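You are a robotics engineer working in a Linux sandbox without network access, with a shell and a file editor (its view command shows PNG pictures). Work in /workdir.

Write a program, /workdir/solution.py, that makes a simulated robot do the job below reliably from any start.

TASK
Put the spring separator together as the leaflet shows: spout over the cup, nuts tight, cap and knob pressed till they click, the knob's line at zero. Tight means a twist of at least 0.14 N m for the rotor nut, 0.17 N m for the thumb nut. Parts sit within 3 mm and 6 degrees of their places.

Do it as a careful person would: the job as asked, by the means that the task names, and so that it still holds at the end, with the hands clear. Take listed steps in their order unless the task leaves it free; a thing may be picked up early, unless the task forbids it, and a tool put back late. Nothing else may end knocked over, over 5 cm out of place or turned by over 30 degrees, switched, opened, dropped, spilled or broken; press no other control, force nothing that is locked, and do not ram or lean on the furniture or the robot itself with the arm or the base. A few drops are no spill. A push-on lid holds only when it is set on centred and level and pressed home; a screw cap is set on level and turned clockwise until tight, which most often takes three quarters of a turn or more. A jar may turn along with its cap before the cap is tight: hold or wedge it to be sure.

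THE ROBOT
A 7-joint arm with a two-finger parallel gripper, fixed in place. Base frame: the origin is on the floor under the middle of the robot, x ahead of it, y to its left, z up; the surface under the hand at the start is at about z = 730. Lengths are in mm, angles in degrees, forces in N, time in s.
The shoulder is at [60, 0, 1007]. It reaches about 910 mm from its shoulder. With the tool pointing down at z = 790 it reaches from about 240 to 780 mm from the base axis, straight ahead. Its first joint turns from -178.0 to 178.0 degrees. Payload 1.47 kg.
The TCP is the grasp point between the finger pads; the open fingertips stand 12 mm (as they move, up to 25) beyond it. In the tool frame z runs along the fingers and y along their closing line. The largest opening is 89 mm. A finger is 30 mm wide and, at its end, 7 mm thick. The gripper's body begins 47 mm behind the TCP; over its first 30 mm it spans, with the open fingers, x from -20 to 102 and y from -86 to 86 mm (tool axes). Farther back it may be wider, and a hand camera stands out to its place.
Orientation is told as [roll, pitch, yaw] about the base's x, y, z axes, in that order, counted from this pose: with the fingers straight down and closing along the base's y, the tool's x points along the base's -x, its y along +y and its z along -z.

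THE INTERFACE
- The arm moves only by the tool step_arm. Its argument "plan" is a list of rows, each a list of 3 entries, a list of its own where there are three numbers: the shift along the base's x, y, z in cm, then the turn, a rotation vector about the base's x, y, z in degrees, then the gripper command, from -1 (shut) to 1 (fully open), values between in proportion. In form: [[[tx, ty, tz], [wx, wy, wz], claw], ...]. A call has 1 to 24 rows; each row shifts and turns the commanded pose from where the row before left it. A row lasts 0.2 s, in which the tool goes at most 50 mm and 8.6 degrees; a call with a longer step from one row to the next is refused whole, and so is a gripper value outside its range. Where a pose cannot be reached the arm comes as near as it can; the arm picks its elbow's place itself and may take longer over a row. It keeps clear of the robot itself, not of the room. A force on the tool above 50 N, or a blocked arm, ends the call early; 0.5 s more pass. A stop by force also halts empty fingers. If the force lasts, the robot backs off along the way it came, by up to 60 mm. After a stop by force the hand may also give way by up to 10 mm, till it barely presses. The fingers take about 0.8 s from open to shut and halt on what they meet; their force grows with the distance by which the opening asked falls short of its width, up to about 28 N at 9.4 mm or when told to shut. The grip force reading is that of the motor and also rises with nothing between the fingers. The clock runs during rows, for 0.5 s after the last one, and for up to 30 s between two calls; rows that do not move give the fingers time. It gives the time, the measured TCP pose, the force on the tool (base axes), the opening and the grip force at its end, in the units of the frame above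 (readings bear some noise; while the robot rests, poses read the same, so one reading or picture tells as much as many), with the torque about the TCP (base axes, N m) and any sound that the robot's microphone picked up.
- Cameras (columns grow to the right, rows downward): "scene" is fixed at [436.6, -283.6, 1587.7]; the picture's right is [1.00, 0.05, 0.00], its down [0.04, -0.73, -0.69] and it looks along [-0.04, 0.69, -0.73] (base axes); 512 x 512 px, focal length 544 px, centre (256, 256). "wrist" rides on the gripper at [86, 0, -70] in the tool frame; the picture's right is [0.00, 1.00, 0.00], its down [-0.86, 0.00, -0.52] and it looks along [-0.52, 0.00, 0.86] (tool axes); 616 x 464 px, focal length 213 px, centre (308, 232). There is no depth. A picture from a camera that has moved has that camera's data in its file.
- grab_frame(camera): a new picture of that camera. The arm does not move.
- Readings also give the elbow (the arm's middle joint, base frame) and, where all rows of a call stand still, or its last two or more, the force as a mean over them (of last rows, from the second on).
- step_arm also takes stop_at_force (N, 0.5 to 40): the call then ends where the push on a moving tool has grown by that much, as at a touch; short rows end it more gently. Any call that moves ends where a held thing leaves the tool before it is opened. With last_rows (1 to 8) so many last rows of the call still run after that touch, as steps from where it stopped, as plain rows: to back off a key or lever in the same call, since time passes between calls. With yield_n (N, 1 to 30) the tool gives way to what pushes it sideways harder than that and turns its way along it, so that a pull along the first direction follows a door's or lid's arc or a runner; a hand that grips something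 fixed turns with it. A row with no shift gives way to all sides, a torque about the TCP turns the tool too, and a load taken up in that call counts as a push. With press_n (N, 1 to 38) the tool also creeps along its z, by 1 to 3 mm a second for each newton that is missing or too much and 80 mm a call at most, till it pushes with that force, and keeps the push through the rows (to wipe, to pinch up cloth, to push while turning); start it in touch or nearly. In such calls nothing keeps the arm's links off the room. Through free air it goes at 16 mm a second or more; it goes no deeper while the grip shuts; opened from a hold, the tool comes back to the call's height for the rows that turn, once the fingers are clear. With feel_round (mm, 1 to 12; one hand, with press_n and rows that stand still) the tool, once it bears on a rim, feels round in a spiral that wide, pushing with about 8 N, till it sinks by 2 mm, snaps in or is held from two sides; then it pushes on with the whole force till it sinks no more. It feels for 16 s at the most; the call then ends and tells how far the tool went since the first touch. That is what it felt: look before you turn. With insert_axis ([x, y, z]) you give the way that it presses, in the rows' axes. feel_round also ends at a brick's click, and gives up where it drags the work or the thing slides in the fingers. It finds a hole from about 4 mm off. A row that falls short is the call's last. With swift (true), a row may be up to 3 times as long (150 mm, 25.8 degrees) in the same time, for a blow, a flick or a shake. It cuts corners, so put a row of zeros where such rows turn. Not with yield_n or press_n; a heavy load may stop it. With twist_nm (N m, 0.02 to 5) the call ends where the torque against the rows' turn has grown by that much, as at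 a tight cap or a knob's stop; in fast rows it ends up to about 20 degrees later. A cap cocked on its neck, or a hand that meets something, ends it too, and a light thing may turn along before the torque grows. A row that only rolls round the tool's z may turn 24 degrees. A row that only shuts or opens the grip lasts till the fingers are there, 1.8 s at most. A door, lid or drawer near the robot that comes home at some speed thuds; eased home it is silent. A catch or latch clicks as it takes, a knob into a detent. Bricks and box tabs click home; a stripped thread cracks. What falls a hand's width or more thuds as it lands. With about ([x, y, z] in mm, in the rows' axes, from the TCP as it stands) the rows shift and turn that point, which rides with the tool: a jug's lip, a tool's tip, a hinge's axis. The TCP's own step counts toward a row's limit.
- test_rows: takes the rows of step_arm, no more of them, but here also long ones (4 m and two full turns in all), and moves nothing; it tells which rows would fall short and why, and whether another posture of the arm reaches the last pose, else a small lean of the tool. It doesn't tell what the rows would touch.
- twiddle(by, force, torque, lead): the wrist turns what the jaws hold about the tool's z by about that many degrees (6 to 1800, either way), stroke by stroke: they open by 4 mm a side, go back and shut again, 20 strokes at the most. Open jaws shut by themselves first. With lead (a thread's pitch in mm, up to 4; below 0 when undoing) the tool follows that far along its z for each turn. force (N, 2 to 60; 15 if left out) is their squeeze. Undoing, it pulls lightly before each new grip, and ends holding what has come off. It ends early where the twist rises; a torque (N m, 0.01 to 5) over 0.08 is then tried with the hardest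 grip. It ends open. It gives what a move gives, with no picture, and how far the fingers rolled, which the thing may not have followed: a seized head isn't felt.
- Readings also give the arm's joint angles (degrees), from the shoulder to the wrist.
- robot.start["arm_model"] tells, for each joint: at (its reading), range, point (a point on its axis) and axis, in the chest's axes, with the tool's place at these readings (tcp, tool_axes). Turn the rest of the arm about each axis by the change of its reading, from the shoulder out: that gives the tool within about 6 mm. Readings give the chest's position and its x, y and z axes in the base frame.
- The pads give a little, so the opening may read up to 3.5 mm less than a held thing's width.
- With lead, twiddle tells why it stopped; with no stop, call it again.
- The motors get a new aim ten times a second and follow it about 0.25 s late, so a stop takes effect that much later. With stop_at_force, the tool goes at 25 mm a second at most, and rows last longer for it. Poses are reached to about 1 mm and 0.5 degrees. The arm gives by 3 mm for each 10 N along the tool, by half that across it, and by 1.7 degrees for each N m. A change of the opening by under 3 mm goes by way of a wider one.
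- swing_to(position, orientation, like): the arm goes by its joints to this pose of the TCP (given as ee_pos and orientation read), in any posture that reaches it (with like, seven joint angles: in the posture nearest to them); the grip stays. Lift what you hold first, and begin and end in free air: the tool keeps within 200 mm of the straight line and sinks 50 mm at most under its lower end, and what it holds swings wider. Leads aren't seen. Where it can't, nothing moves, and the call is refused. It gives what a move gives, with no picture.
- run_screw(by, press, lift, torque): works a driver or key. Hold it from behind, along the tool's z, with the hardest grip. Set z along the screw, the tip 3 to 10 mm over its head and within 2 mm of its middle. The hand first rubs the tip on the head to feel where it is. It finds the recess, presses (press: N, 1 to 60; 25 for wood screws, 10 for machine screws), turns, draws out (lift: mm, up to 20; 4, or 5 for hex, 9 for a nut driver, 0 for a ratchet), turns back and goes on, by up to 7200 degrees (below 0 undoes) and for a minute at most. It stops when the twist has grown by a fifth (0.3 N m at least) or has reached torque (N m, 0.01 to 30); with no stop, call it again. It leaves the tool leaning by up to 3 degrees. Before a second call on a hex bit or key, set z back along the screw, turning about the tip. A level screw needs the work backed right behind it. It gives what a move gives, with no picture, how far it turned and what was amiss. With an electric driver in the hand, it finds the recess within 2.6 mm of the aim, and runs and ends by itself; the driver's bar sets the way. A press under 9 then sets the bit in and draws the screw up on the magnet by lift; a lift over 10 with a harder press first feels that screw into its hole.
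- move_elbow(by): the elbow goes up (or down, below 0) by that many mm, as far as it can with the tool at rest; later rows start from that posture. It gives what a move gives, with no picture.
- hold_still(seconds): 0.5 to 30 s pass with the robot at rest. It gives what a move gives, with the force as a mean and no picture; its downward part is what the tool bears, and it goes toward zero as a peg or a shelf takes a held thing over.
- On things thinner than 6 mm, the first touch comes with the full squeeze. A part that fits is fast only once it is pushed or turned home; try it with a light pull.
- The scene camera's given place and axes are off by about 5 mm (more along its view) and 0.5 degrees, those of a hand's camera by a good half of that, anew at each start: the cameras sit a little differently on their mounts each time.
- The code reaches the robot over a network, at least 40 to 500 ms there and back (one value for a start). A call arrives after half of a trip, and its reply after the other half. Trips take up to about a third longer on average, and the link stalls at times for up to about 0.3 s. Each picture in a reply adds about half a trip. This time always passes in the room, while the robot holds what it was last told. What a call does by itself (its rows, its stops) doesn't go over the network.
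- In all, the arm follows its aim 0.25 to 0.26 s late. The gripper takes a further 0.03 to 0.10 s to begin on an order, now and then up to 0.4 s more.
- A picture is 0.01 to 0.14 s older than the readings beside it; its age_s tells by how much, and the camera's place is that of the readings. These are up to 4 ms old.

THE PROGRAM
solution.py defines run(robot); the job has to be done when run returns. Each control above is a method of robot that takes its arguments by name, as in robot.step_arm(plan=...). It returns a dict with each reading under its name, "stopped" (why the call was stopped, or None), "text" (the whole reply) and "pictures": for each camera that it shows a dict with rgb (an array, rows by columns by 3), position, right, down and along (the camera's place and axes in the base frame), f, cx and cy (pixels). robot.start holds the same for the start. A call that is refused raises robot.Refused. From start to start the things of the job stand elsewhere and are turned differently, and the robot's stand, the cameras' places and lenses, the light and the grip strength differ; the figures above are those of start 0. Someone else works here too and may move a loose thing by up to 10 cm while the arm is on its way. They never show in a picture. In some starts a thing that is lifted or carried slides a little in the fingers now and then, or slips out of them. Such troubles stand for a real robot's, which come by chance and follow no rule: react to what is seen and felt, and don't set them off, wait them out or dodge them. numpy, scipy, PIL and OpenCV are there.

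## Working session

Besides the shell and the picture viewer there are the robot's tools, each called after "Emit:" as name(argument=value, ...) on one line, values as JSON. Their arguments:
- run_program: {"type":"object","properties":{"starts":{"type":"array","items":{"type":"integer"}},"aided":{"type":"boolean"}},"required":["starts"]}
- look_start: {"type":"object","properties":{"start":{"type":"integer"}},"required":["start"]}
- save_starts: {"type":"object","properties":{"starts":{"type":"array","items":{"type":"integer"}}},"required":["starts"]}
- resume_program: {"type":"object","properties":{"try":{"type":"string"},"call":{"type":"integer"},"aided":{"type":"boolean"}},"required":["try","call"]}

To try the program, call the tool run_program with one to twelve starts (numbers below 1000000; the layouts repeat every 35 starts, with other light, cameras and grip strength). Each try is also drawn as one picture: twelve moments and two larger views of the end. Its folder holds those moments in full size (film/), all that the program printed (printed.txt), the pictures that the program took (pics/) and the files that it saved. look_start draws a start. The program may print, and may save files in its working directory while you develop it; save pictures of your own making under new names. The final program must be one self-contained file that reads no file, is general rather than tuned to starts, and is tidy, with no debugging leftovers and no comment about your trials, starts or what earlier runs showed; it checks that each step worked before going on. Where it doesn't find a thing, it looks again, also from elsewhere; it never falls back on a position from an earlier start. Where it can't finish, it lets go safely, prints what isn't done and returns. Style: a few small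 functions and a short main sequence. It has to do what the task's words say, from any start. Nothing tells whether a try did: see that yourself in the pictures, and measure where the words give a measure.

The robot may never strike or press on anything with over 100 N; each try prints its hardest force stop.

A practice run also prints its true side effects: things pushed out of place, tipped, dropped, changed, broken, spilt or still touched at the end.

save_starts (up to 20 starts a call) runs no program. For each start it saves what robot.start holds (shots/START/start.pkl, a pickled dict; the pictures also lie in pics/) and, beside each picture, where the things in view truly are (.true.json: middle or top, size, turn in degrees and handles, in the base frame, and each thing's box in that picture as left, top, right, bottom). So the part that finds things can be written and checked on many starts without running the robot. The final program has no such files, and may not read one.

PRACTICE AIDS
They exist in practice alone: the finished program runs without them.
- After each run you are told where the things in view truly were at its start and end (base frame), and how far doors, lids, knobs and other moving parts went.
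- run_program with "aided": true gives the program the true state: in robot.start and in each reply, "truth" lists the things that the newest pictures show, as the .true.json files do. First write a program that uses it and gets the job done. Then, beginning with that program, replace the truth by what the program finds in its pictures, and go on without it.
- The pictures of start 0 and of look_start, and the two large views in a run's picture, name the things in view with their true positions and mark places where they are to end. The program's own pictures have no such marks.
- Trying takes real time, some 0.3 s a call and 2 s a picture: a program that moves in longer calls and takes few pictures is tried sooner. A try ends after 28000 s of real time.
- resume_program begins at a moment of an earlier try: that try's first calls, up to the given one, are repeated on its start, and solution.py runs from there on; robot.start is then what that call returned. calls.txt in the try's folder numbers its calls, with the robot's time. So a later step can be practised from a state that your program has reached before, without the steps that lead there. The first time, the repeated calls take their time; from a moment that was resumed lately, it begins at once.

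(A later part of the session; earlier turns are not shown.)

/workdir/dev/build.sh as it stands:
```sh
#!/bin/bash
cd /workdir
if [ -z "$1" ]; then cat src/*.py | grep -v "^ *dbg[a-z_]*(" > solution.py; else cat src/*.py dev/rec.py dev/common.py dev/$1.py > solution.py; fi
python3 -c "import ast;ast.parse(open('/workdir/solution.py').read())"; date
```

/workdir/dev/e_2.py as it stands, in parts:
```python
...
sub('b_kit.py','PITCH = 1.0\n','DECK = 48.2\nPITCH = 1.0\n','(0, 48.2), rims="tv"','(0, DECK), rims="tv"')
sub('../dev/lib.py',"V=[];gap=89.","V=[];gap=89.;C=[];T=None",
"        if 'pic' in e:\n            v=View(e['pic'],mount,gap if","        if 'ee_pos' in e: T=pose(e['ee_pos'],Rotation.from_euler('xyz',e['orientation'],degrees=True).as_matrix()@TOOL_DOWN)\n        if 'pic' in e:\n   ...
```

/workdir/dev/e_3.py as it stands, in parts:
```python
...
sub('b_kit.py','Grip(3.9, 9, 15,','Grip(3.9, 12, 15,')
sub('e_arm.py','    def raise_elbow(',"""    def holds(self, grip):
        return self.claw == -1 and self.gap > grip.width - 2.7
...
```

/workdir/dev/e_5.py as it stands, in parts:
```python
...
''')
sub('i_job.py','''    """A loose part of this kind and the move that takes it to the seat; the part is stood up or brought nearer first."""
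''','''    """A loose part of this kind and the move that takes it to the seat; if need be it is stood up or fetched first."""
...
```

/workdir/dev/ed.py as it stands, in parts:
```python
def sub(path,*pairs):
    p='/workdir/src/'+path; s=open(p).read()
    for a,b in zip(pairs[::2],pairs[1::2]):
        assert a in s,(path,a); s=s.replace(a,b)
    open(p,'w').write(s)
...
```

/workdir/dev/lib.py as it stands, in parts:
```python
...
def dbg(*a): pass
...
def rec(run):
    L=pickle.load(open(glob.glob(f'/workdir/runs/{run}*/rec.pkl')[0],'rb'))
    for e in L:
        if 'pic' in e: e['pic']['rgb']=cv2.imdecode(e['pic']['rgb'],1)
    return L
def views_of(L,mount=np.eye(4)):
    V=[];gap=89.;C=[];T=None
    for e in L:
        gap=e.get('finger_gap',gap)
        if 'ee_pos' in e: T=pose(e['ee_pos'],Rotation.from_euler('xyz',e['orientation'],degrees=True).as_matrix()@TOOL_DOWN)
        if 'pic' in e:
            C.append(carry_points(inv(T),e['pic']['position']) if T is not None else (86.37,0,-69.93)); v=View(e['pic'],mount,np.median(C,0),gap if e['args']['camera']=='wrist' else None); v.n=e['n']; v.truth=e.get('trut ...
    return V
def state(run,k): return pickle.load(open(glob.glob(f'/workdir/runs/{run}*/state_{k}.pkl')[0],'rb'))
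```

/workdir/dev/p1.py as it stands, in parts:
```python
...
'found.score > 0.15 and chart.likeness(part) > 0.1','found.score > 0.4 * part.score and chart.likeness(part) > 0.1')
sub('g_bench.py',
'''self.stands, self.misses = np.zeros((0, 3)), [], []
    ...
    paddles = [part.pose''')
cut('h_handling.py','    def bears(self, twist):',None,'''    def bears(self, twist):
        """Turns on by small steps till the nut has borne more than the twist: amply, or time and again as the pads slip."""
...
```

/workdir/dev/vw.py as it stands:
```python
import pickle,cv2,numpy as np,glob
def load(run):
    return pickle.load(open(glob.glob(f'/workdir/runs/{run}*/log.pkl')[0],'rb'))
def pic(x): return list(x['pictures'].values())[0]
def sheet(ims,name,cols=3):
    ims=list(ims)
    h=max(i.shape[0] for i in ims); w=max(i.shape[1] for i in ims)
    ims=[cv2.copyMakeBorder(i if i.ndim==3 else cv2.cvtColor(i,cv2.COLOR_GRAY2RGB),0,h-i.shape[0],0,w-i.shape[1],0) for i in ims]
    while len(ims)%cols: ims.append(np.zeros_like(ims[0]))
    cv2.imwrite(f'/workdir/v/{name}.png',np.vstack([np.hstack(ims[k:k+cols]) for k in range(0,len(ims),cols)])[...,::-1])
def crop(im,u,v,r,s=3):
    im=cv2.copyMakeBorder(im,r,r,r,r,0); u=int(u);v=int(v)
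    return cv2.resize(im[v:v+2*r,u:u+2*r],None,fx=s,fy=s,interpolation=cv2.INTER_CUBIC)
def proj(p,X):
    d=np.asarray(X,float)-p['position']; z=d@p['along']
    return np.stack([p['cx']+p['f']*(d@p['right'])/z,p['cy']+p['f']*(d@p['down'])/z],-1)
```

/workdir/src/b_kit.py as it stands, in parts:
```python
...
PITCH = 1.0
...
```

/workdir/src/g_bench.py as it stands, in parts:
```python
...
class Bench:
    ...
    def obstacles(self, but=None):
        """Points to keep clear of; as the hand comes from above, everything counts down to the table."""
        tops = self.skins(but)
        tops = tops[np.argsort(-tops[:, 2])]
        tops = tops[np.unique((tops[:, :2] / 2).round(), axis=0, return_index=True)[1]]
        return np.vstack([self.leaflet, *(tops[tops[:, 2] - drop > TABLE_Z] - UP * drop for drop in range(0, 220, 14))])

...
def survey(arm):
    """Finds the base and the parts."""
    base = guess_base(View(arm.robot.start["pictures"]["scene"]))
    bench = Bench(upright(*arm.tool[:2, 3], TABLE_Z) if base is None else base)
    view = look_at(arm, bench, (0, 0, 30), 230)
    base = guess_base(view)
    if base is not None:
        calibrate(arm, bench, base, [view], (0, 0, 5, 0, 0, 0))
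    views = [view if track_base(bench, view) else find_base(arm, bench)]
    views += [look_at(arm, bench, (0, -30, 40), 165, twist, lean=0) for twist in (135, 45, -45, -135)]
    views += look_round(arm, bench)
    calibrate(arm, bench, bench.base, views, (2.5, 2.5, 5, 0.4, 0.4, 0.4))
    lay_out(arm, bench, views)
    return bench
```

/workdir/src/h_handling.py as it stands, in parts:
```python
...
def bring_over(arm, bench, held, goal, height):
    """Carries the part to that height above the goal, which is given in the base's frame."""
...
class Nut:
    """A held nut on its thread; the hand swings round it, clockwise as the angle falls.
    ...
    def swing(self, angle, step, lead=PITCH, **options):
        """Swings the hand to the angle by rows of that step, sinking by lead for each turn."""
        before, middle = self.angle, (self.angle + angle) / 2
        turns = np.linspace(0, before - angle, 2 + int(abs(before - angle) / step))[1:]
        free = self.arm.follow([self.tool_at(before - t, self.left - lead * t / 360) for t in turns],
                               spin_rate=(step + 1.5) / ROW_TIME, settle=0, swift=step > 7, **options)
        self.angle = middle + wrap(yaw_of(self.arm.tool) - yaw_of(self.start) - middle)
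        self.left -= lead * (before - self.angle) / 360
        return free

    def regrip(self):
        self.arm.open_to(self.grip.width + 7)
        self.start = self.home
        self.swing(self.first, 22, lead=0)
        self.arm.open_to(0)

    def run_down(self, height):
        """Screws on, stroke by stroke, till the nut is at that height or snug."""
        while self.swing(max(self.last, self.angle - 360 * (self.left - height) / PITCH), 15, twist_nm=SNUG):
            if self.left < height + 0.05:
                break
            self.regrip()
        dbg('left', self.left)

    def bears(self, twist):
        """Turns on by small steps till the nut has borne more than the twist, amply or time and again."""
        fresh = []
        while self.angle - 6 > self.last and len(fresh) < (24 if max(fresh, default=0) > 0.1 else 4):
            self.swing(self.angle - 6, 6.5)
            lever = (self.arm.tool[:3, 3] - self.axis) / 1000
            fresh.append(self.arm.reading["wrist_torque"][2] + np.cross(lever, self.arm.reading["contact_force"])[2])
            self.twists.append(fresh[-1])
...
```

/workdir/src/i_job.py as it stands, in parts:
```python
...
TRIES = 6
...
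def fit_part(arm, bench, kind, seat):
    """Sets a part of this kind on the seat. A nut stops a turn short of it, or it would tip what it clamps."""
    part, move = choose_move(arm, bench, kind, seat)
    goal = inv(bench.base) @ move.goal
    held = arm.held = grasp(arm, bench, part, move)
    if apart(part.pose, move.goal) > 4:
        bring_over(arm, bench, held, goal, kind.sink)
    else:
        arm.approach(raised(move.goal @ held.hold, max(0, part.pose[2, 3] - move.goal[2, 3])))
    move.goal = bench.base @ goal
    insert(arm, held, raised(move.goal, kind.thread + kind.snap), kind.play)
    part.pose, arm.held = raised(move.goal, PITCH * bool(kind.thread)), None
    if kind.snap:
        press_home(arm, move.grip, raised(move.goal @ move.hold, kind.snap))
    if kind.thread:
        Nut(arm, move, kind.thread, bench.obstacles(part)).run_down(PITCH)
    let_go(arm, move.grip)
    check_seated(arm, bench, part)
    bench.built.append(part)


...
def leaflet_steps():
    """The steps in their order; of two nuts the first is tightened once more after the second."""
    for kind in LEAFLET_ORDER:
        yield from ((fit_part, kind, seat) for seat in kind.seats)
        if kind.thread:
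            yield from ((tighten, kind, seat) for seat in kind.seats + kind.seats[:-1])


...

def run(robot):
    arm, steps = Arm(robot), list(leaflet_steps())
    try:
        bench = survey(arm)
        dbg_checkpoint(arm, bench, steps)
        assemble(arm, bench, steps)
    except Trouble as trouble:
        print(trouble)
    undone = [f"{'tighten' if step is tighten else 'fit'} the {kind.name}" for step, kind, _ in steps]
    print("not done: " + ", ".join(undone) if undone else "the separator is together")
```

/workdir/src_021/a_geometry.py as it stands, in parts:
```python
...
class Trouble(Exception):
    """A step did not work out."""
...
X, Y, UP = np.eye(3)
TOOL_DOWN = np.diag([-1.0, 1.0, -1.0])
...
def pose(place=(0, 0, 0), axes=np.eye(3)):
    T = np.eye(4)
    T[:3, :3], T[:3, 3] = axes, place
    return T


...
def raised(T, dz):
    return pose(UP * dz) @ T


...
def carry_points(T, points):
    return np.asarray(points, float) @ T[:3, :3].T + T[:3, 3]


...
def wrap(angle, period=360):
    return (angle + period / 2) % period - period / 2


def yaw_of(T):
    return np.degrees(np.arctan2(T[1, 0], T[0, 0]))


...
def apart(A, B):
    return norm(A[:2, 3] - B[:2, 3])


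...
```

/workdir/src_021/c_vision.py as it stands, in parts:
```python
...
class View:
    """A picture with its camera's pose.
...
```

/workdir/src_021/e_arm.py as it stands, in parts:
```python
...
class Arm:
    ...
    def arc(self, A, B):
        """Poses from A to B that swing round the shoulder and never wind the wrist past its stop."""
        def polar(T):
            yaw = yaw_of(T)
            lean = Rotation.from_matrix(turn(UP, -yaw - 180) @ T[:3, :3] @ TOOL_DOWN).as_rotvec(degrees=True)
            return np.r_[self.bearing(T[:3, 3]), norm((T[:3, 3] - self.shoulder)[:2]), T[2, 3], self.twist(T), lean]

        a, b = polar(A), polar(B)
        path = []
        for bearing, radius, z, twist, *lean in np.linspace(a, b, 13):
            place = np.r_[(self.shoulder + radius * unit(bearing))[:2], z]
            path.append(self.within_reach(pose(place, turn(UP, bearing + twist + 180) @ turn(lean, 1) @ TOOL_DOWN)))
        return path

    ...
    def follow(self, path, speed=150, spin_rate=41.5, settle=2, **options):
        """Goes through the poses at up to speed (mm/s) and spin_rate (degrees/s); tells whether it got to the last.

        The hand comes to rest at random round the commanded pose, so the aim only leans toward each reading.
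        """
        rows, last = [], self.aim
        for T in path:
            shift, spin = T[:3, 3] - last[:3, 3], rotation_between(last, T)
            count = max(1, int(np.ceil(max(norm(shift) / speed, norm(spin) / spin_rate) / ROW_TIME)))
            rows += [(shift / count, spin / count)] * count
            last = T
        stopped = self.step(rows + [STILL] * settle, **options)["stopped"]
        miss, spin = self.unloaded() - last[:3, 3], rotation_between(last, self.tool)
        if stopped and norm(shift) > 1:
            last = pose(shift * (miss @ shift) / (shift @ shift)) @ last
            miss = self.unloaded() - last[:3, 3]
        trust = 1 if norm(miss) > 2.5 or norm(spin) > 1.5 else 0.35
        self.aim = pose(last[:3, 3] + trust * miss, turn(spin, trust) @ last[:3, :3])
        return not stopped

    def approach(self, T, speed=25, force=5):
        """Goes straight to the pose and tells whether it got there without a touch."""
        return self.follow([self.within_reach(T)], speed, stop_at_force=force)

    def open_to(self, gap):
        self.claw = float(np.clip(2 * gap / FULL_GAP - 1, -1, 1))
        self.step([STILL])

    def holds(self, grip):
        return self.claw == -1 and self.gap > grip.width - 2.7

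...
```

```bash
cd /workdir; awk '/CHECKPOINT 14/{p=1} p&&/^range/{q=1} q{print} q&&/TROUBLE/{exit}' runs/021_start60/dbg.txt | cut -c1-235 | sed "s/{'swift': True}//; s/{'swift': True, 'twist_nm': 0.12}/TW/" | grep "TW\|left" ; awk '/CHECKPOINT 13/{p=1} p{print} /CHECKPOINT 14/{exit}' runs/021_start60/dbg.txt | grep "^base\|TW\|twist_nm"| sed "s/{'swift': True, 'twist_nm': 0.12}/TW/" | cut -c1-120; cat > dev/q9.py <<'E'
from lib import *
import collections
for run in sorted(d[14:] for p in ('019','020','021') for d in glob.glob(f'/workdir/runs/{p}_*')):
    try: L=pickle.load(open(f'/workdir/runs/{run}/rec.pkl','rb')); B=state(run,0)['base']; E=state(run,20)['base']
    except Exception: continue
    F=[norm(e['contact_force'][:2]) for e in L if e['call']=='step_arm' and 'twist_nm' in e['args']]
    print(run[4:],len(F),np.percentile(F,[50,90,100]).round(1),(inv(B)@E)[:2,3].round(1),round(yaw_of(inv(B)@E),1),end=' || ' )
E
dev/py q9.py
```

```text
   #455 8 TW t858.9 p[592.9, 474.7, 911.6] y145 F[8.8, 3.6, -2.8] M[0.03, -0.09, 0.0] g24.4/27.6 j3=-14 
   #459 11 TW t866.5 p[594.4, 473.7, 911.8] y145 F[5.6, 0.9, 1.1] M[-0.07, 0.04, 0.0] g24.2/27.6 j3=-14 
   #463 11 TW t874.3 p[594.9, 473.5, 910.6] y145 F[6.2, -0.1, -0.2] M[-0.05, -0.02, 0.01] g24.4/28.2 j3=-13 
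   #467 11 TW t882.0 p[596.5, 471.8, 910.4] y145 F[2.9, -3.5, -0.8] M[-0.01, 0.02, 0.02] g24.3/27.7 j3=-13 
   #471 11 TW t889.7 p[596.6, 471.5, 909.3] y144 F[3.4, -4.0, 0.1] M[0.1, -0.19, -0.01] g23.9/27.7 j3=-12 
   #475 11 TW t897.3 p[597.4, 469.0, 909.1] y144 F[4.8, -4.6, 0.1] M[-0.14, -0.1, -0.02] g24.6/28.0 j3=-12 
   #479 11 TW t906.2 p[598.7, 466.2, 909.8] y145 F[5.4, -11.3, 0.8] M[-0.15, -0.04, 0.07] g24.0/27.4 j3=-12 
   #483 11 TW t912.2 p[582.2, 491.8, 911.7] y-81 F[-0.7, 1.1, 1.0] M[0.02, 0.0, 0.0] g0.1/22.4 j3=27 stopped in row 3: the torque grew by the amount asked; the commanded pose is now the measured one
left 3.04
base [-0.91, 0.42] 0.22 0.37 144
base [0.22, -0.01] -0.0 0.35 136
   #379 7 TW t727.8 p[497.4, 571.2, 909.5] y170 F[5.9, 1.2, 0.0] M[-0.04, -0.16, 0.03] g24.5/28.0 j3=-15 
   #383 9 TW t734.7 p[497.4, 571.3, 909.6] y170 F[5.0, 1.2, 0.8] M[-0.01, -0.07, 0.01] g24.6/27.9 j3=-12 
   #387 9 TW t742.1 p[498.4, 570.9, 909.6] y170 F[5.8, -0.8, 0.0] M[0.08, -0.24, 0.0] g23.9/27.8 j3=-11 
   #391 9 TW t749.2 p[498.9, 570.8, 910.2] y170 F[8.1, 3.1, 0.0] M[-0.01, -0.08, 0.01] g23.3/28.1 j3=-9 
   #395 9 TW t755.9 p[499.4, 570.9, 908.0] y170 F[3.6, -0.9, 1.3] M[0.04, -0.06, 0.05] g24.0/27.6 j3=-8 
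   #399 9 TW t762.3 p[499.3, 571.0, 908.0] y170 F[5.9, 1.2, 0.8] M[0.12, -0.15, 0.02] g24.3/28.0 j3=-7 
   #403 9 TW t769.1 p[499.1, 570.8, 909.6] y170 F[5.7, 3.7, 0.7] M[-0.09, -0.05, 0.03] g24.2/27.9 j3=-7 
   #407 9 TW t776.2 p[498.6, 571.4, 907.0] y170 F[2.8, -2.3, -0.4] M[0.09, -0.13, 0.02] g24.5/28.5 j3=-6 
   #411 9 TW t783.1 p[498.3, 571.0, 907.5] y170 F[6.5, 0.7, -0.2] M[-0.07, -0.18, -0.01] g24.0/28.0 j3=-5 
   #415 9 TW t790.7 p[498.4, 571.1, 907.3] y170 F[2.1, -2.9, 2.1] M[0.02, 0.0, 0.04] g24.5/27.6 j3=-5 
   #419 9 TW t797.1 p[498.1, 571.1, 906.7] y170 F[4.1, 0.4, 0.2] M[0.02, -0.04, 0.02] g23.6/27.8 j3=-5 
   #423 9 TW t803.9 p[498.4, 571.0, 906.3] y170 F[2.7, -1.2, -0.9] M[0.09, -0.09, -0.02] g24.0/27.7 j3=-4 
   #427 9 TW t810.8 p[499.4, 570.9, 905.8] y170 F[7.8, -0.2, 0.3] M[0.02, -0.08, 0.01] g23.9/27.9 j3=-4 
   #431 9 TW t817.8 p[499.0, 570.8, 905.4] y170 F[3.9, -0.4, -0.5] M[0.06, -0.11, -0.02] g24.2/28.2 j3=-4 
   #435 5 TW t824.5 p[498.5, 574.0, 904.6] y-135 F[5.8, 6.0, 0.0] M[0.03, -0.18, 0.05] g23.8/28.1 j3=7 
start45 51 [3.2 5.1 5.7] [ 0. -0.] 0.0 || start47 33 [2.6 5.3 5.9] [0. 0.] 0.0 || start48 33 [3.3 4.1 4.6] [0. 0.] 0.0 || start49 33 [2.5 3.6 4.3] [ 0.3 -0.8] -0.3 || start50 32 [3.2 5.1 6.8] [-0.3 -3. ] -0.1 || start51 33 [1.9 3.3 5.5] [ 0. -0.] -0.0 || start52 32 [2.8 4.1 7.6] [0.1 0.2] -0.0 || start53 33 [2.  3.4 3.9] [0. 0.] 0.0 || start54 32 [2.5 3.8 5. ] [-0.2 -1.2] -0.2 || start55 33 [3.  5.4 7.7] [0. 0.] -0.0 || start56 33 [2.3 3.8 4.4] [0.3 0.2] 0.4 || start57 33 [3.  3.7 5.6] [0. 0.] 0.0 || start35 32 [3.1 4.9 6.4] [-0.  0.] 0.0 || start36 32 [2.9 5.3 6. ] [0. 0.] 0.0 || start37 68 [3.  4.8 7.5] [ 0.  -0.1] 0.1 || start40 62 [2.  3.6 7.5] [-0.  0.] 0.0 || start41 32 [1.  3.2 3.6] [0. 0.] 0.0 || start42 33 [3.3 5.3 5.7] [-0.4  0.2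] -0.3 || start43 32 [2.6 4.4 5.6] [ 0.3 -0.6] -0.1 || start44 32 [3.4 4.9 6.6] [0. 0.] 0.0 || start46 54 [ 3.   6.1 10.5] [-1.5 -0.7] 0.3 || start64 33 [2.5 4.3 6.5] [-0.  0.] 0.0 || start38 33 [2.9 4.8 5.8] [-0.4 -0.1] -0.1 || start39 32 [2.5 6.  7.5] [ 0.  -0.2] -0.2 || start44 32 [3.3 4.6 5.8] [-0.4  0.2] -0.3 || start59 32 [3.  5.6 7.5] [-0.  0.] -0.0 || start60 56 [ 3.9  6.7 12.5] [ 2.6 -2.5] -1.4 || start61 33 [2.1 3.8 4.8] [ 0.  -0.2] -0.3 || start62 32 [3.3 5.1 8. ] [-0.2 -0. ] 0.2 || start63 35 [ 3.6  8.1 14.4] [ 1.8 -1.6] -1.0 || start66 37 [ 4.   6.3 16. ] [0.1 0.1] 0.0 || start67 32 [3.2 4.5 6.3] [-0.9  0.2] 0.1 || 
```

```bash
cd /workdir; cat > dev/q9.py <<'E'
from lib import *
L=pickle.load(open(f'/workdir/runs/021_start60/rec.pkl','rb'))
c=None
for e in L:
    if 454<=e['n']<=484 and e['call']=='step_arm':
        c=np.array(e['ee_pos']) if c is None else c+10*np.sum([r[0] for r in e['args']['plan']],0)
        print(e['n'],len(e['args']['plan']),c.round(1),e['ee_pos'],(e['ee_pos']-c).round(1),e['orientation'],e['contact_force'],e['finger_gap'],np.round(e['joint angles']).astype(int).tolist())
E
dev/py q9.py
```

```text
454 14 [592.4 476.5 912. ] [592.4, 476.5, 912.0] [0. 0. 0.] [0.0, 16.1, -105.2] [-0.2, 0.4, -0.9] 24.4 [28, 44, 17, 69, -3, 55, -34]
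455 8 [591.9 475.2 911.7] [592.9, 474.7, 911.6] [ 1.  -0.5 -0.1] [-0.1, 16.3, 144.6] [8.8, 3.6, -2.8] 24.4 [52, 58, -14, 42, -4, 78, 81]
456 1 [591.9 475.2 911.7] [592.9, 474.7, 911.5] [ 1.  -0.5 -0.2] [-0.1, 16.3, 144.6] [-0.2, 0.7, -0.2] 31.6 [52, 58, -14, 42, -4, 78, 81]
457 8 [591.2 477.1 910.9] [591.0, 477.5, 912.4] [-0.2  0.4  1.5] [0.2, 15.7, -60.0] [0.0, -0.1, 0.2] 31.6 [28, 60, 26, 40, -7, 80, -78]
458 1 [591.2 477.1 910.9] [590.8, 477.7, 912.1] [-0.4  0.6  1.2] [0.1, 15.7, -60.1] [0.1, 0.3, 0.8] 24.2 [28, 60, 26, 40, -7, 80, -78]
459 11 [592.4 475.5 910.1] [594.4, 473.7, 911.8] [ 2.  -1.8  1.7] [-0.1, 16.4, 144.9] [5.6, 0.9, 1.1] 24.2 [52, 58, -14, 42, -5, 78, 81]
460 1 [592.4 475.5 910.1] [594.4, 473.7, 911.6] [ 2.  -1.8  1.5] [-0.1, 16.4, 144.9] [0.6, 0.2, -0.1] 31.7 [52, 58, -14, 42, -5, 78, 81]
461 8 [590.7 477.5 909.9] [589.9, 477.4, 910.0] [-0.8 -0.1  0.1] [0.2, 16.0, -59.9] [0.1, 0.7, 0.0] 31.7 [27, 60, 27, 41, -8, 79, -78]
462 1 [590.7 477.5 909.9] [590.1, 478.2, 910.6] [-0.6  0.7  0.7] [0.4, 16.1, -59.9] [2.4, 3.1, -0.1] 24.4 [27, 59, 27, 42, -8, 78, -78]
463 11 [592.2 476.  909.8] [594.9, 473.5, 910.6] [ 2.7 -2.5  0.8] [0.0, 16.2, 144.7] [6.2, -0.1, -0.2] 24.4 [52, 58, -13, 41, -5, 79, 81]
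464 1 [592.2 476.  909.8] [595.0, 473.5, 910.6] [ 2.8 -2.5  0.8] [0.0, 16.2, 144.7] [0.7, 0.4, -0.4] 31.1 [52, 58, -13, 41, -5, 79, 81]
465 8 [589.2 479.3 909.4] [586.9, 480.1, 910.9] [-2.3  0.8  1.5] [0.0, 15.5, -59.7] [0.0, 0.2, -0.6] 31.1 [27, 60, 27, 41, -8, 80, -78]
466 1 [589.2 479.3 909.4] [589.1, 480.5, 910.3] [-0.1  1.2  0.9] [0.3, 15.6, -59.7] [4.6, 4.6, 0.1] 24.3 [27, 60, 27, 40, -8, 80, -78]
467 11 [594.3 474.7 908.4] [596.5, 471.8, 910.4] [ 2.2 -2.9  2. ] [0.3, 16.5, 144.8] [2.9, -3.5, -0.8] 24.3 [51, 59, -13, 40, -6, 79, 81]
468 1 [594.3 474.7 908.4] [596.5, 471.7, 910.4] [ 2.2 -3.   2. ] [0.4, 16.5, 144.8] [-0.1, 0.5, 0.0] 31.6 [51, 59, -13, 40, -6, 80, 81]
469 8 [589.2 479.1 907.7] [587.3, 479.6, 910.0] [-1.9  0.5  2.3] [-0.2, 15.9, -59.8] [0.0, -0.6, -0.4] 31.6 [27, 60, 28, 40, -8, 80, -78]
470 1 [589.2 479.1 907.7] [589.0, 480.2, 909.6] [-0.2  1.1  1.9] [0.0, 15.5, -59.7] [3.6, 3.3, -0.2] 23.9 [28, 61, 28, 39, -9, 80, -78]
471 11 [594.  474.9 907.2] [596.6, 471.5, 909.3] [ 2.6 -3.4  2.1] [0.0, 16.2, 144.5] [3.4, -4.0, 0.1] 23.9 [51, 58, -12, 41, -6, 79, 81]
472 1 [594.  474.9 907.2] [596.7, 471.5, 909.3] [ 2.7 -3.4  2.1] [0.1, 16.2, 144.6] [0.0, 0.6, -0.5] 31.3 [51, 58, -12, 41, -6, 79, 81]
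473 8 [588.8 479.6 907.4] [586.4, 480.7, 909.7] [-2.4  1.1  2.3] [0.1, 15.5, -59.5] [-0.4, -0.1, -0.1] 31.3 [27, 60, 28, 41, -9, 79, -78]
474 1 [588.8 479.6 907.4] [588.0, 481.8, 909.4] [-0.8  2.2  2. ] [0.3, 15.5, -60.1] [4.1, 3.1, 0.6] 24.6 [27, 60, 28, 41, -9, 79, -77]
475 11 [594.4 474.3 906.9] [597.4, 469.0, 909.1] [ 3.  -5.3  2.2] [0.0, 16.4, 144.3] [4.8, -4.6, 0.1] 24.6 [51, 57, -12, 43, -6, 78, 82]
476 1 [594.4 474.3 906.9] [597.4, 468.9, 909.1] [ 3.  -5.4  2.2] [0.0, 16.4, 144.3] [-0.2, 0.0, 0.8] 31.7 [51, 57, -12, 43, -6, 78, 82]
477 8 [588.6 481.4 906.8] [587.0, 482.1, 908.4] [-1.6  0.7  1.6] [-0.2, 15.6, -60.1] [-0.2, -0.8, -0.6] 31.7 [28, 61, 28, 39, -9, 80, -77]
478 1 [588.6 481.4 906.8] [586.8, 481.4, 909.9] [-1.8 -0.   3.1] [-0.3, 15.6, -60.0] [-1.4, -1.8, 2.3] 24.0 [28, 61, 28, 39, -9, 81, -77]
479 11 [593.7 474.7 907. ] [598.7, 466.2, 909.8] [ 5.  -8.5  2.8] [0.3, 16.6, 144.7] [5.4, -11.3, 0.8] 24.0 [51, 57, -12, 42, -6, 78, 81]
480 1 [593.7 474.7 907. ] [598.7, 466.1, 909.8] [ 5.  -8.6  2.8] [0.4, 16.6, 144.7] [-0.6, -0.4, 0.4] 32.0 [51, 57, -12, 42, -6, 78, 81]
481 8 [586.7 483.5 905.8] [586.2, 485.7, 909.8] [-0.5  2.2  4. ] [0.0, 15.6, -59.4] [-0.5, 0.9, 1.2] 32.0 [28, 62, 28, 37, -9, 81, -78]
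482 1 [586.7 483.5 905.8] [580.3, 491.5, 910.6] [-6.4  8.   4.8] [-0.2, 16.2, -59.1] [-4.6, 7.4, 2.6] 0.1 [29, 62, 28, 37, -9, 81, -77]
483 11 [592.5 473.4 904.6] [582.2, 491.8, 911.7] [-10.3  18.4   7.1] [-0.6, 17.5, -80.9] [-0.7, 1.1, 1.0] 0.1 [25, 51, 27, 58, -6, 65, -57]
484 1 [592.5 473.4 904.6] [583.5, 489.9, 911.4] [-9.  16.5  6.8] [-0.5, 17.4, -80.9] [1.0, -1.0, 1.9] 35.9 [24, 51, 27, 58, -6, 65, -57]
```

```bash
cd /workdir; cat > dev/q9.py <<'E'
from lib import *
def P(e): return pose(e['ee_pos'],Rotation.from_euler('xyz',e['orientation'],degrees=True).as_matrix()@TOOL_DOWN)
for run in ('021_start60','021_start63','021_start66','021_start59','019_start53','020_start46'):
    L=pickle.load(open(f'/workdir/runs/{run}/rec.pkl','rb'))
    for k,x in ((4,0),(13,-68),(14,68)):
        s=state(run,k); n1=state(run,k+1)['n']; ax=carry_points(s['base'],(x,0,0)); out=[]
        for i,e in enumerate(L):
            if s['n']<e['n']<n1 and 'twist_nm' in e['args'] and len(L[i-1]['args'].get('plan',[]))==1 and len(e['args']['plan'])>6:
                A,B=P(L[i-2]),P(e); M=P(e)@inv(P(L[i-1])); z=A[2,3]-18
                R=M[:2,:2]; t=M[:2,3]+M[:2,2]*z
                c=np.linalg.solve(np.eye(2)-R,t)-ax[:2]
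                out.append(np.r_[c,norm(e['contact_force'][:2]),norm(P(L[i-1])[:2,3]-A[:2,3]),norm(L[i-1]['contact_force'][:2])])
        out=np.array(out)
        if len(out): print(run[4:],x,len(out),'axis',out[:,:2].mean(0).round(1),'sd',out[:,:2].std(0).round(2),'F',out[:,2].mean().round(1),'shut move',out[:,3].mean().round(2),'F',out[:,4].mean().round(1))
E
dev/py q9.py
```

```text
start60 0 10 axis [ 0.2 -0.3] sd [0.1  0.06] F 2.5 shut move 0.57 F 1.1
start60 -68 13 axis [0.1 0. ] sd [0.17 0.14] F 5.3 shut move 1.41 F 4.8
start60 68 18 axis [-0.2 -2.9] sd [1.99 3.88] F 4.5 shut move 1.15 F 2.8
start63 0 7 axis [0.5 0.3] sd [0.2 0.1] F 3.1 shut move 0.55 F 1.6
start63 -68 7 axis [0.6 0.3] sd [0.09 0.06] F 3.4 shut move 0.89 F 2.2
start63 68 7 axis [ 1.9 -0.1] sd [0.16 0.69] F 7.0 shut move 2.47 F 6.4
start66 0 7 axis [-0.3  0.8] sd [0.11 0.09] F 4.2 shut move 1.31 F 3.2
start66 -68 11 axis [-0.1  0.8] sd [0.11 0.1 ] F 6.4 shut move 0.73 F 2.2
start66 68 7 axis [-0.3  0.6] sd [0.05 0.09] F 3.4 shut move 1.01 F 3.5
start59 0 7 axis [-0.4 -0.8] sd [0.07 0.07] F 3.1 shut move 0.73 F 2.4
start59 -68 7 axis [-0.4 -0.7] sd [0.07 0.08] F 3.0 shut move 0.81 F 2.2
start59 68 7 axis [-0.5 -0.9] sd [0.06 0.07] F 3.7 shut move 1.23 F 3.3
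start53 0 7 axis [0.4 0.1] sd [0.12 0.05] F 1.3 shut move 0.57 F 1.5
start53 -68 7 axis [0.2 0.2] sd [0.05 0.09] F 2.5 shut move 0.56 F 0.9
start53 68 7 axis [0.3 0.2] sd [0.07 0.06] F 1.7 shut move 0.34 F 1.3
start46 0 10 axis [-0.3 -0.3] sd [0.07 0.1 ] F 3.2 shut move 0.69 F 2.1
start46 -68 11 axis [-2.1 -1.2] sd [0.19 0.1 ] F 5.3 shut move 0.93 F 2.6
start46 68 16 axis [0.3 2.1] sd [0.11 0.1 ] F 2.5 shut move 0.49 F 1.3
```

```bash
cd /workdir; cat > dev/e_6.py <<'E'
from ed import *
sub('e_arm.py','''        a, b = polar(A), polar(B)
        path = []
''','''        a, b, last_joint = polar(self.aim), polar(B), self.reading["joint angles"][6]
        a[3] = wrap(a[3] + last_joint) - last_joint
        path = []
''')
sub('e_arm.py','polar(self.aim), polar(B)','polar(A), polar(B)',
'''"""Poses from A to B that swing round''','''"""Poses from A, where the hand is, to B that swing round''',
'''        The hand comes to rest at random round the commanded pose, so the aim only leans toward each reading.
''','''        The hand comes to rest at random round the commanded pose, so the aim only leans toward each reading,
        and not at all while something pulls the hand aside.
''','''        trust = 1 if norm(miss) > 2.5 or norm(spin) > 1.5 else 0.35
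''','''        trust = 1 if norm(miss) > 2.5 or norm(spin) > 1.5 else 0.35
        if not stopped and norm(self.reading["contact_force"][:2]) > 1.8:
            trust = 0
''')
sub('h_handling.py','''        self.arm.open_to(0)

    def run_down(self, height):
        """Screws on, stroke by stroke, till the nut is at that height or snug."""
''','''        self.arm.open_to(0)
        if not self.arm.holds(self.grip):
            raise Trouble("the fingers missed it")

    def feel_axis(self, before):
        """The nut leads the hand, so a wide swing from that pose shows where its axis truly is."""
        motion = self.arm.tool @ inv(before)
        if abs(yaw_of(motion)) > 50:
            pads = self.axis * UP + UP * (self.left + self.grip.low)
            axis = np.r_[np.linalg.solve(np.eye(2) - motion[:2, :2], carry_points(motion, pads)[:2]), self.axis[2]]
            dbg('axis', axis - self.axis)
            self.axis, self.home = axis, pose(axis - self.axis) @ self.home
            self.start = self.home

    def run_down(self, height):
        """Screws on, stroke by stroke, till the nut is at that height or snug."""
''','''        before, middle = self.angle, (self.angle + angle) / 2
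''','''        before, middle, tool = self.angle, (self.angle + angle) / 2, self.arm.tool
''','''        self.left -= lead * (before - self.angle) / 360
        return free
''','''        self.left -= lead * (before - self.angle) / 360
        if lead and free:
            self.feel_axis(tool)
        return free
''','''            self.start = self.home

    def run_down''','''
    def run_down''')
sub('i_job.py','''    if apart(part.pose, move.goal) > 4:
        bring_over(arm, bench, held, goal, kind.sink)
    else:
        arm.approach(raised(move.goal @ held.hold, max(0, part.pose[2, 3] - move.goal[2, 3])))
''','''    if apart(part.pose, move.goal) > 4:
        left = kind.thread
        bring_over(arm, bench, held, goal, kind.sink)
    else:
        left = max(0, part.pose[2, 3] - move.goal[2, 3])
        arm.approach(raised(move.goal @ held.hold, left))
''','Nut(arm, move, kind.thread, bench.obstacles(part))','Nut(arm, move, np.clip(left, 1.1 * PITCH, kind.thread), bench.obstacles(part))',
'''def run(robot):
    arm, steps = Arm(robot), list(leaflet_steps())
    try:
        bench = survey(arm)
''','''def get_bearings(arm):
    for _ in range(TRIES):
        with suppress(Trouble):
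            return survey(arm)
    raise Trouble("the base is not to be seen")


def run(robot):
    arm, steps = Arm(robot), list(leaflet_steps())
    try:
        bench = get_bearings(arm)
''')
sub('g_bench.py','View(arm.robot.start["pictures"]["scene"])','View(arm.robot.grab_frame(camera="scene")["pictures"]["scene"])')
sub('../dev/lib.py',"C.append(carry_points(inv(T),e['pic']['position']) if T is not None else (86.37,0,-69.93))","C.append(carry_points(inv(T),e['pic']['position']) if T is not None and e['args']['camera']=='wrist' else (86.37,0,-69.93))")
E
dev/py e_6.py; sed -n '/^class Nut/,$p' src/h_handling.py; grep -h "twist_nm" runs/021_start5*/dbg.txt | grep stopped | cut -c1-260 | head -5
```

```text
class Nut:
    """A held nut on its thread; the hand swings round it, clockwise as the angle falls.

    left is how far the nut is still above its seat, going by the turns made.
    """

    def __init__(self, arm, move, left, obstacles):
        self.arm, self.grip, self.axis, self.left = arm, move.grip, move.goal[:3, 3], left
        self.home = self.start = move.goal @ move.hold
        high, low = (self.limit(way, obstacles) for way in (1, -1))
        self.last = max(low, min(0, high - STROKE, -STROKE / 2 - arm.twist(self.home)))
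        self.first = min(high, self.last + STROKE)
        self.angle, self.start, self.twists = 0.0, raised(arm.aim, -left), [0.0]
        dbg('range', self.first, self.last)
        if self.first - self.last < 20:
            raise Trouble("the hand has no room to turn it")

    def tool_at(self, angle, left):
        return pose(self.axis + UP * max(left, -0.3)) @ upright(0, 0, 0, angle) @ pose(-self.axis) @ self.start

    def limit(self, way, obstacles):
        for angle in way * np.arange(0, 300, 5.0):
            T = self.tool_at(angle + 5 * way, 0)
            if not self.arm.reaches(raised(T, self.left), 4) or clearance(T, self.grip.width + 7, obstacles) < 0.5:
                break
        return angle

    def swing(self, angle, step, lead=PITCH, **options):
        """Swings the hand to the angle by rows of that step, sinking by lead for each turn."""
        before, middle, tool = self.angle, (self.angle + angle) / 2, self.arm.tool
        turns = np.linspace(0, before - angle, 2 + int(abs(before - angle) / step))[1:]
        free = self.arm.follow([self.tool_at(before - t, self.left - lead * t / 360) for t in turns],
                               spin_rate=(step + 1.5) / ROW_TIME, settle=0, swift=step > 7, **options)
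        self.angle = middle + wrap(yaw_of(self.arm.tool) - yaw_of(self.start) - middle)
        self.left -= lead * (before - self.angle) / 360
        if lead and free:
            self.feel_axis(tool)
        return free

    def regrip(self):
        self.arm.open_to(self.grip.width + 7)
        self.start = self.home
        self.swing(self.first, 22, lead=0)
        self.arm.open_to(0)
        if not self.arm.holds(self.grip):
            raise Trouble("the fingers missed it")

    def feel_axis(self, before):
        """The nut leads the hand, so a wide swing from that pose shows where its axis truly is."""
        motion = self.arm.tool @ inv(before)
        if abs(yaw_of(motion)) > 50:
            pads = self.axis * UP + UP * (self.left + self.grip.low)
            axis = np.r_[np.linalg.solve(np.eye(2) - motion[:2, :2], carry_points(motion, pads)[:2]), self.axis[2]]
            dbg('axis', axis - self.axis)
            self.axis, self.home = axis, pose(axis - self.axis) @ self.home

    def run_down(self, height):
        """Screws on, stroke by stroke, till the nut is at that height or snug."""
        while self.swing(max(self.last, self.angle - 360 * (self.left - height) / PITCH), 15, twist_nm=SNUG):
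            if self.left < height + 0.05:
                break
            self.regrip()
        dbg('left', self.left)

    def bears(self, twist):
        """Turns on by small steps till the nut has borne more than the twist, amply or time and again."""
        fresh = []
        while self.angle - 6 > self.last and len(fresh) < (24 if max(fresh, default=0) > 0.1 else 4):
            self.swing(self.angle - 6, 6.5)
            lever = (self.arm.tool[:3, 3] - self.axis) / 1000
            fresh.append(self.arm.reading["wrist_torque"][2] + np.cross(lever, self.arm.reading["contact_force"])[2])
            self.twists.append(fresh[-1])
            dbg('twist', fresh[-1])
            margin = TWIST_NOISE if len(self.twists) < 48 else 0
            if min(self.twists[-2:]) > AMPLE or sum(felt > twist + margin for felt in self.twists) > 3:
                return True
        return False
   #177 17 {'swift': True, 'twist_nm': 0.12} t382.3 p[367.5, 487.8, 853.0] y-169 F[0.7, -0.4, -0.1] M[-0.03, -0.02, -0.17] g23.0/27.9 j3=-5 stopped in row 14: the torque grew by the amount asked; the commanded pose is now the measured one
   #467 17 {'swift': True, 'twist_nm': 0.12} t975.9 p[319.9, 536.1, 903.1] y-15 F[-0.2, -2.1, 0.7] M[0.08, -0.01, -0.1] g23.8/28.0 j3=23 stopped in row 3: the torque grew by the amount asked; the commanded pose is now the measured one
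   #489 17 {'swift': True, 'twist_nm': 0.12} t1010.8 p[415.6, 439.7, 902.9] y174 F[0.8, -0.1, -0.7] M[-0.17, 0.09, 0.0] g24.5/27.7 j3=-1 stopped in row 14: the torque grew by the amount asked; the commanded pose is now the measured one
   #517 10 {'swift': True, 'twist_nm': 0.12} t1043.5 p[319.6, 537.3, 902.9] y-91 F[-1.1, 1.9, -0.5] M[0.03, 0.06, -0.13] g23.9/27.4 j3=19 stopped in row 2: the torque grew by the amount asked; the commanded pose is now the measured one
```

```bash
cd /workdir; dev/build.sh full; cp -r src src_022
awk 'length>120{print FILENAME": "FNR": "$0}' src/*.py | grep -v " dbg[a-z_]*("
```

```text
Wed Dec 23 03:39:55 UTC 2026
src/e_arm.py: 86:         """Poses from A, where the hand is, to B that swing round the shoulder and never wind the wrist past its stop."""
```

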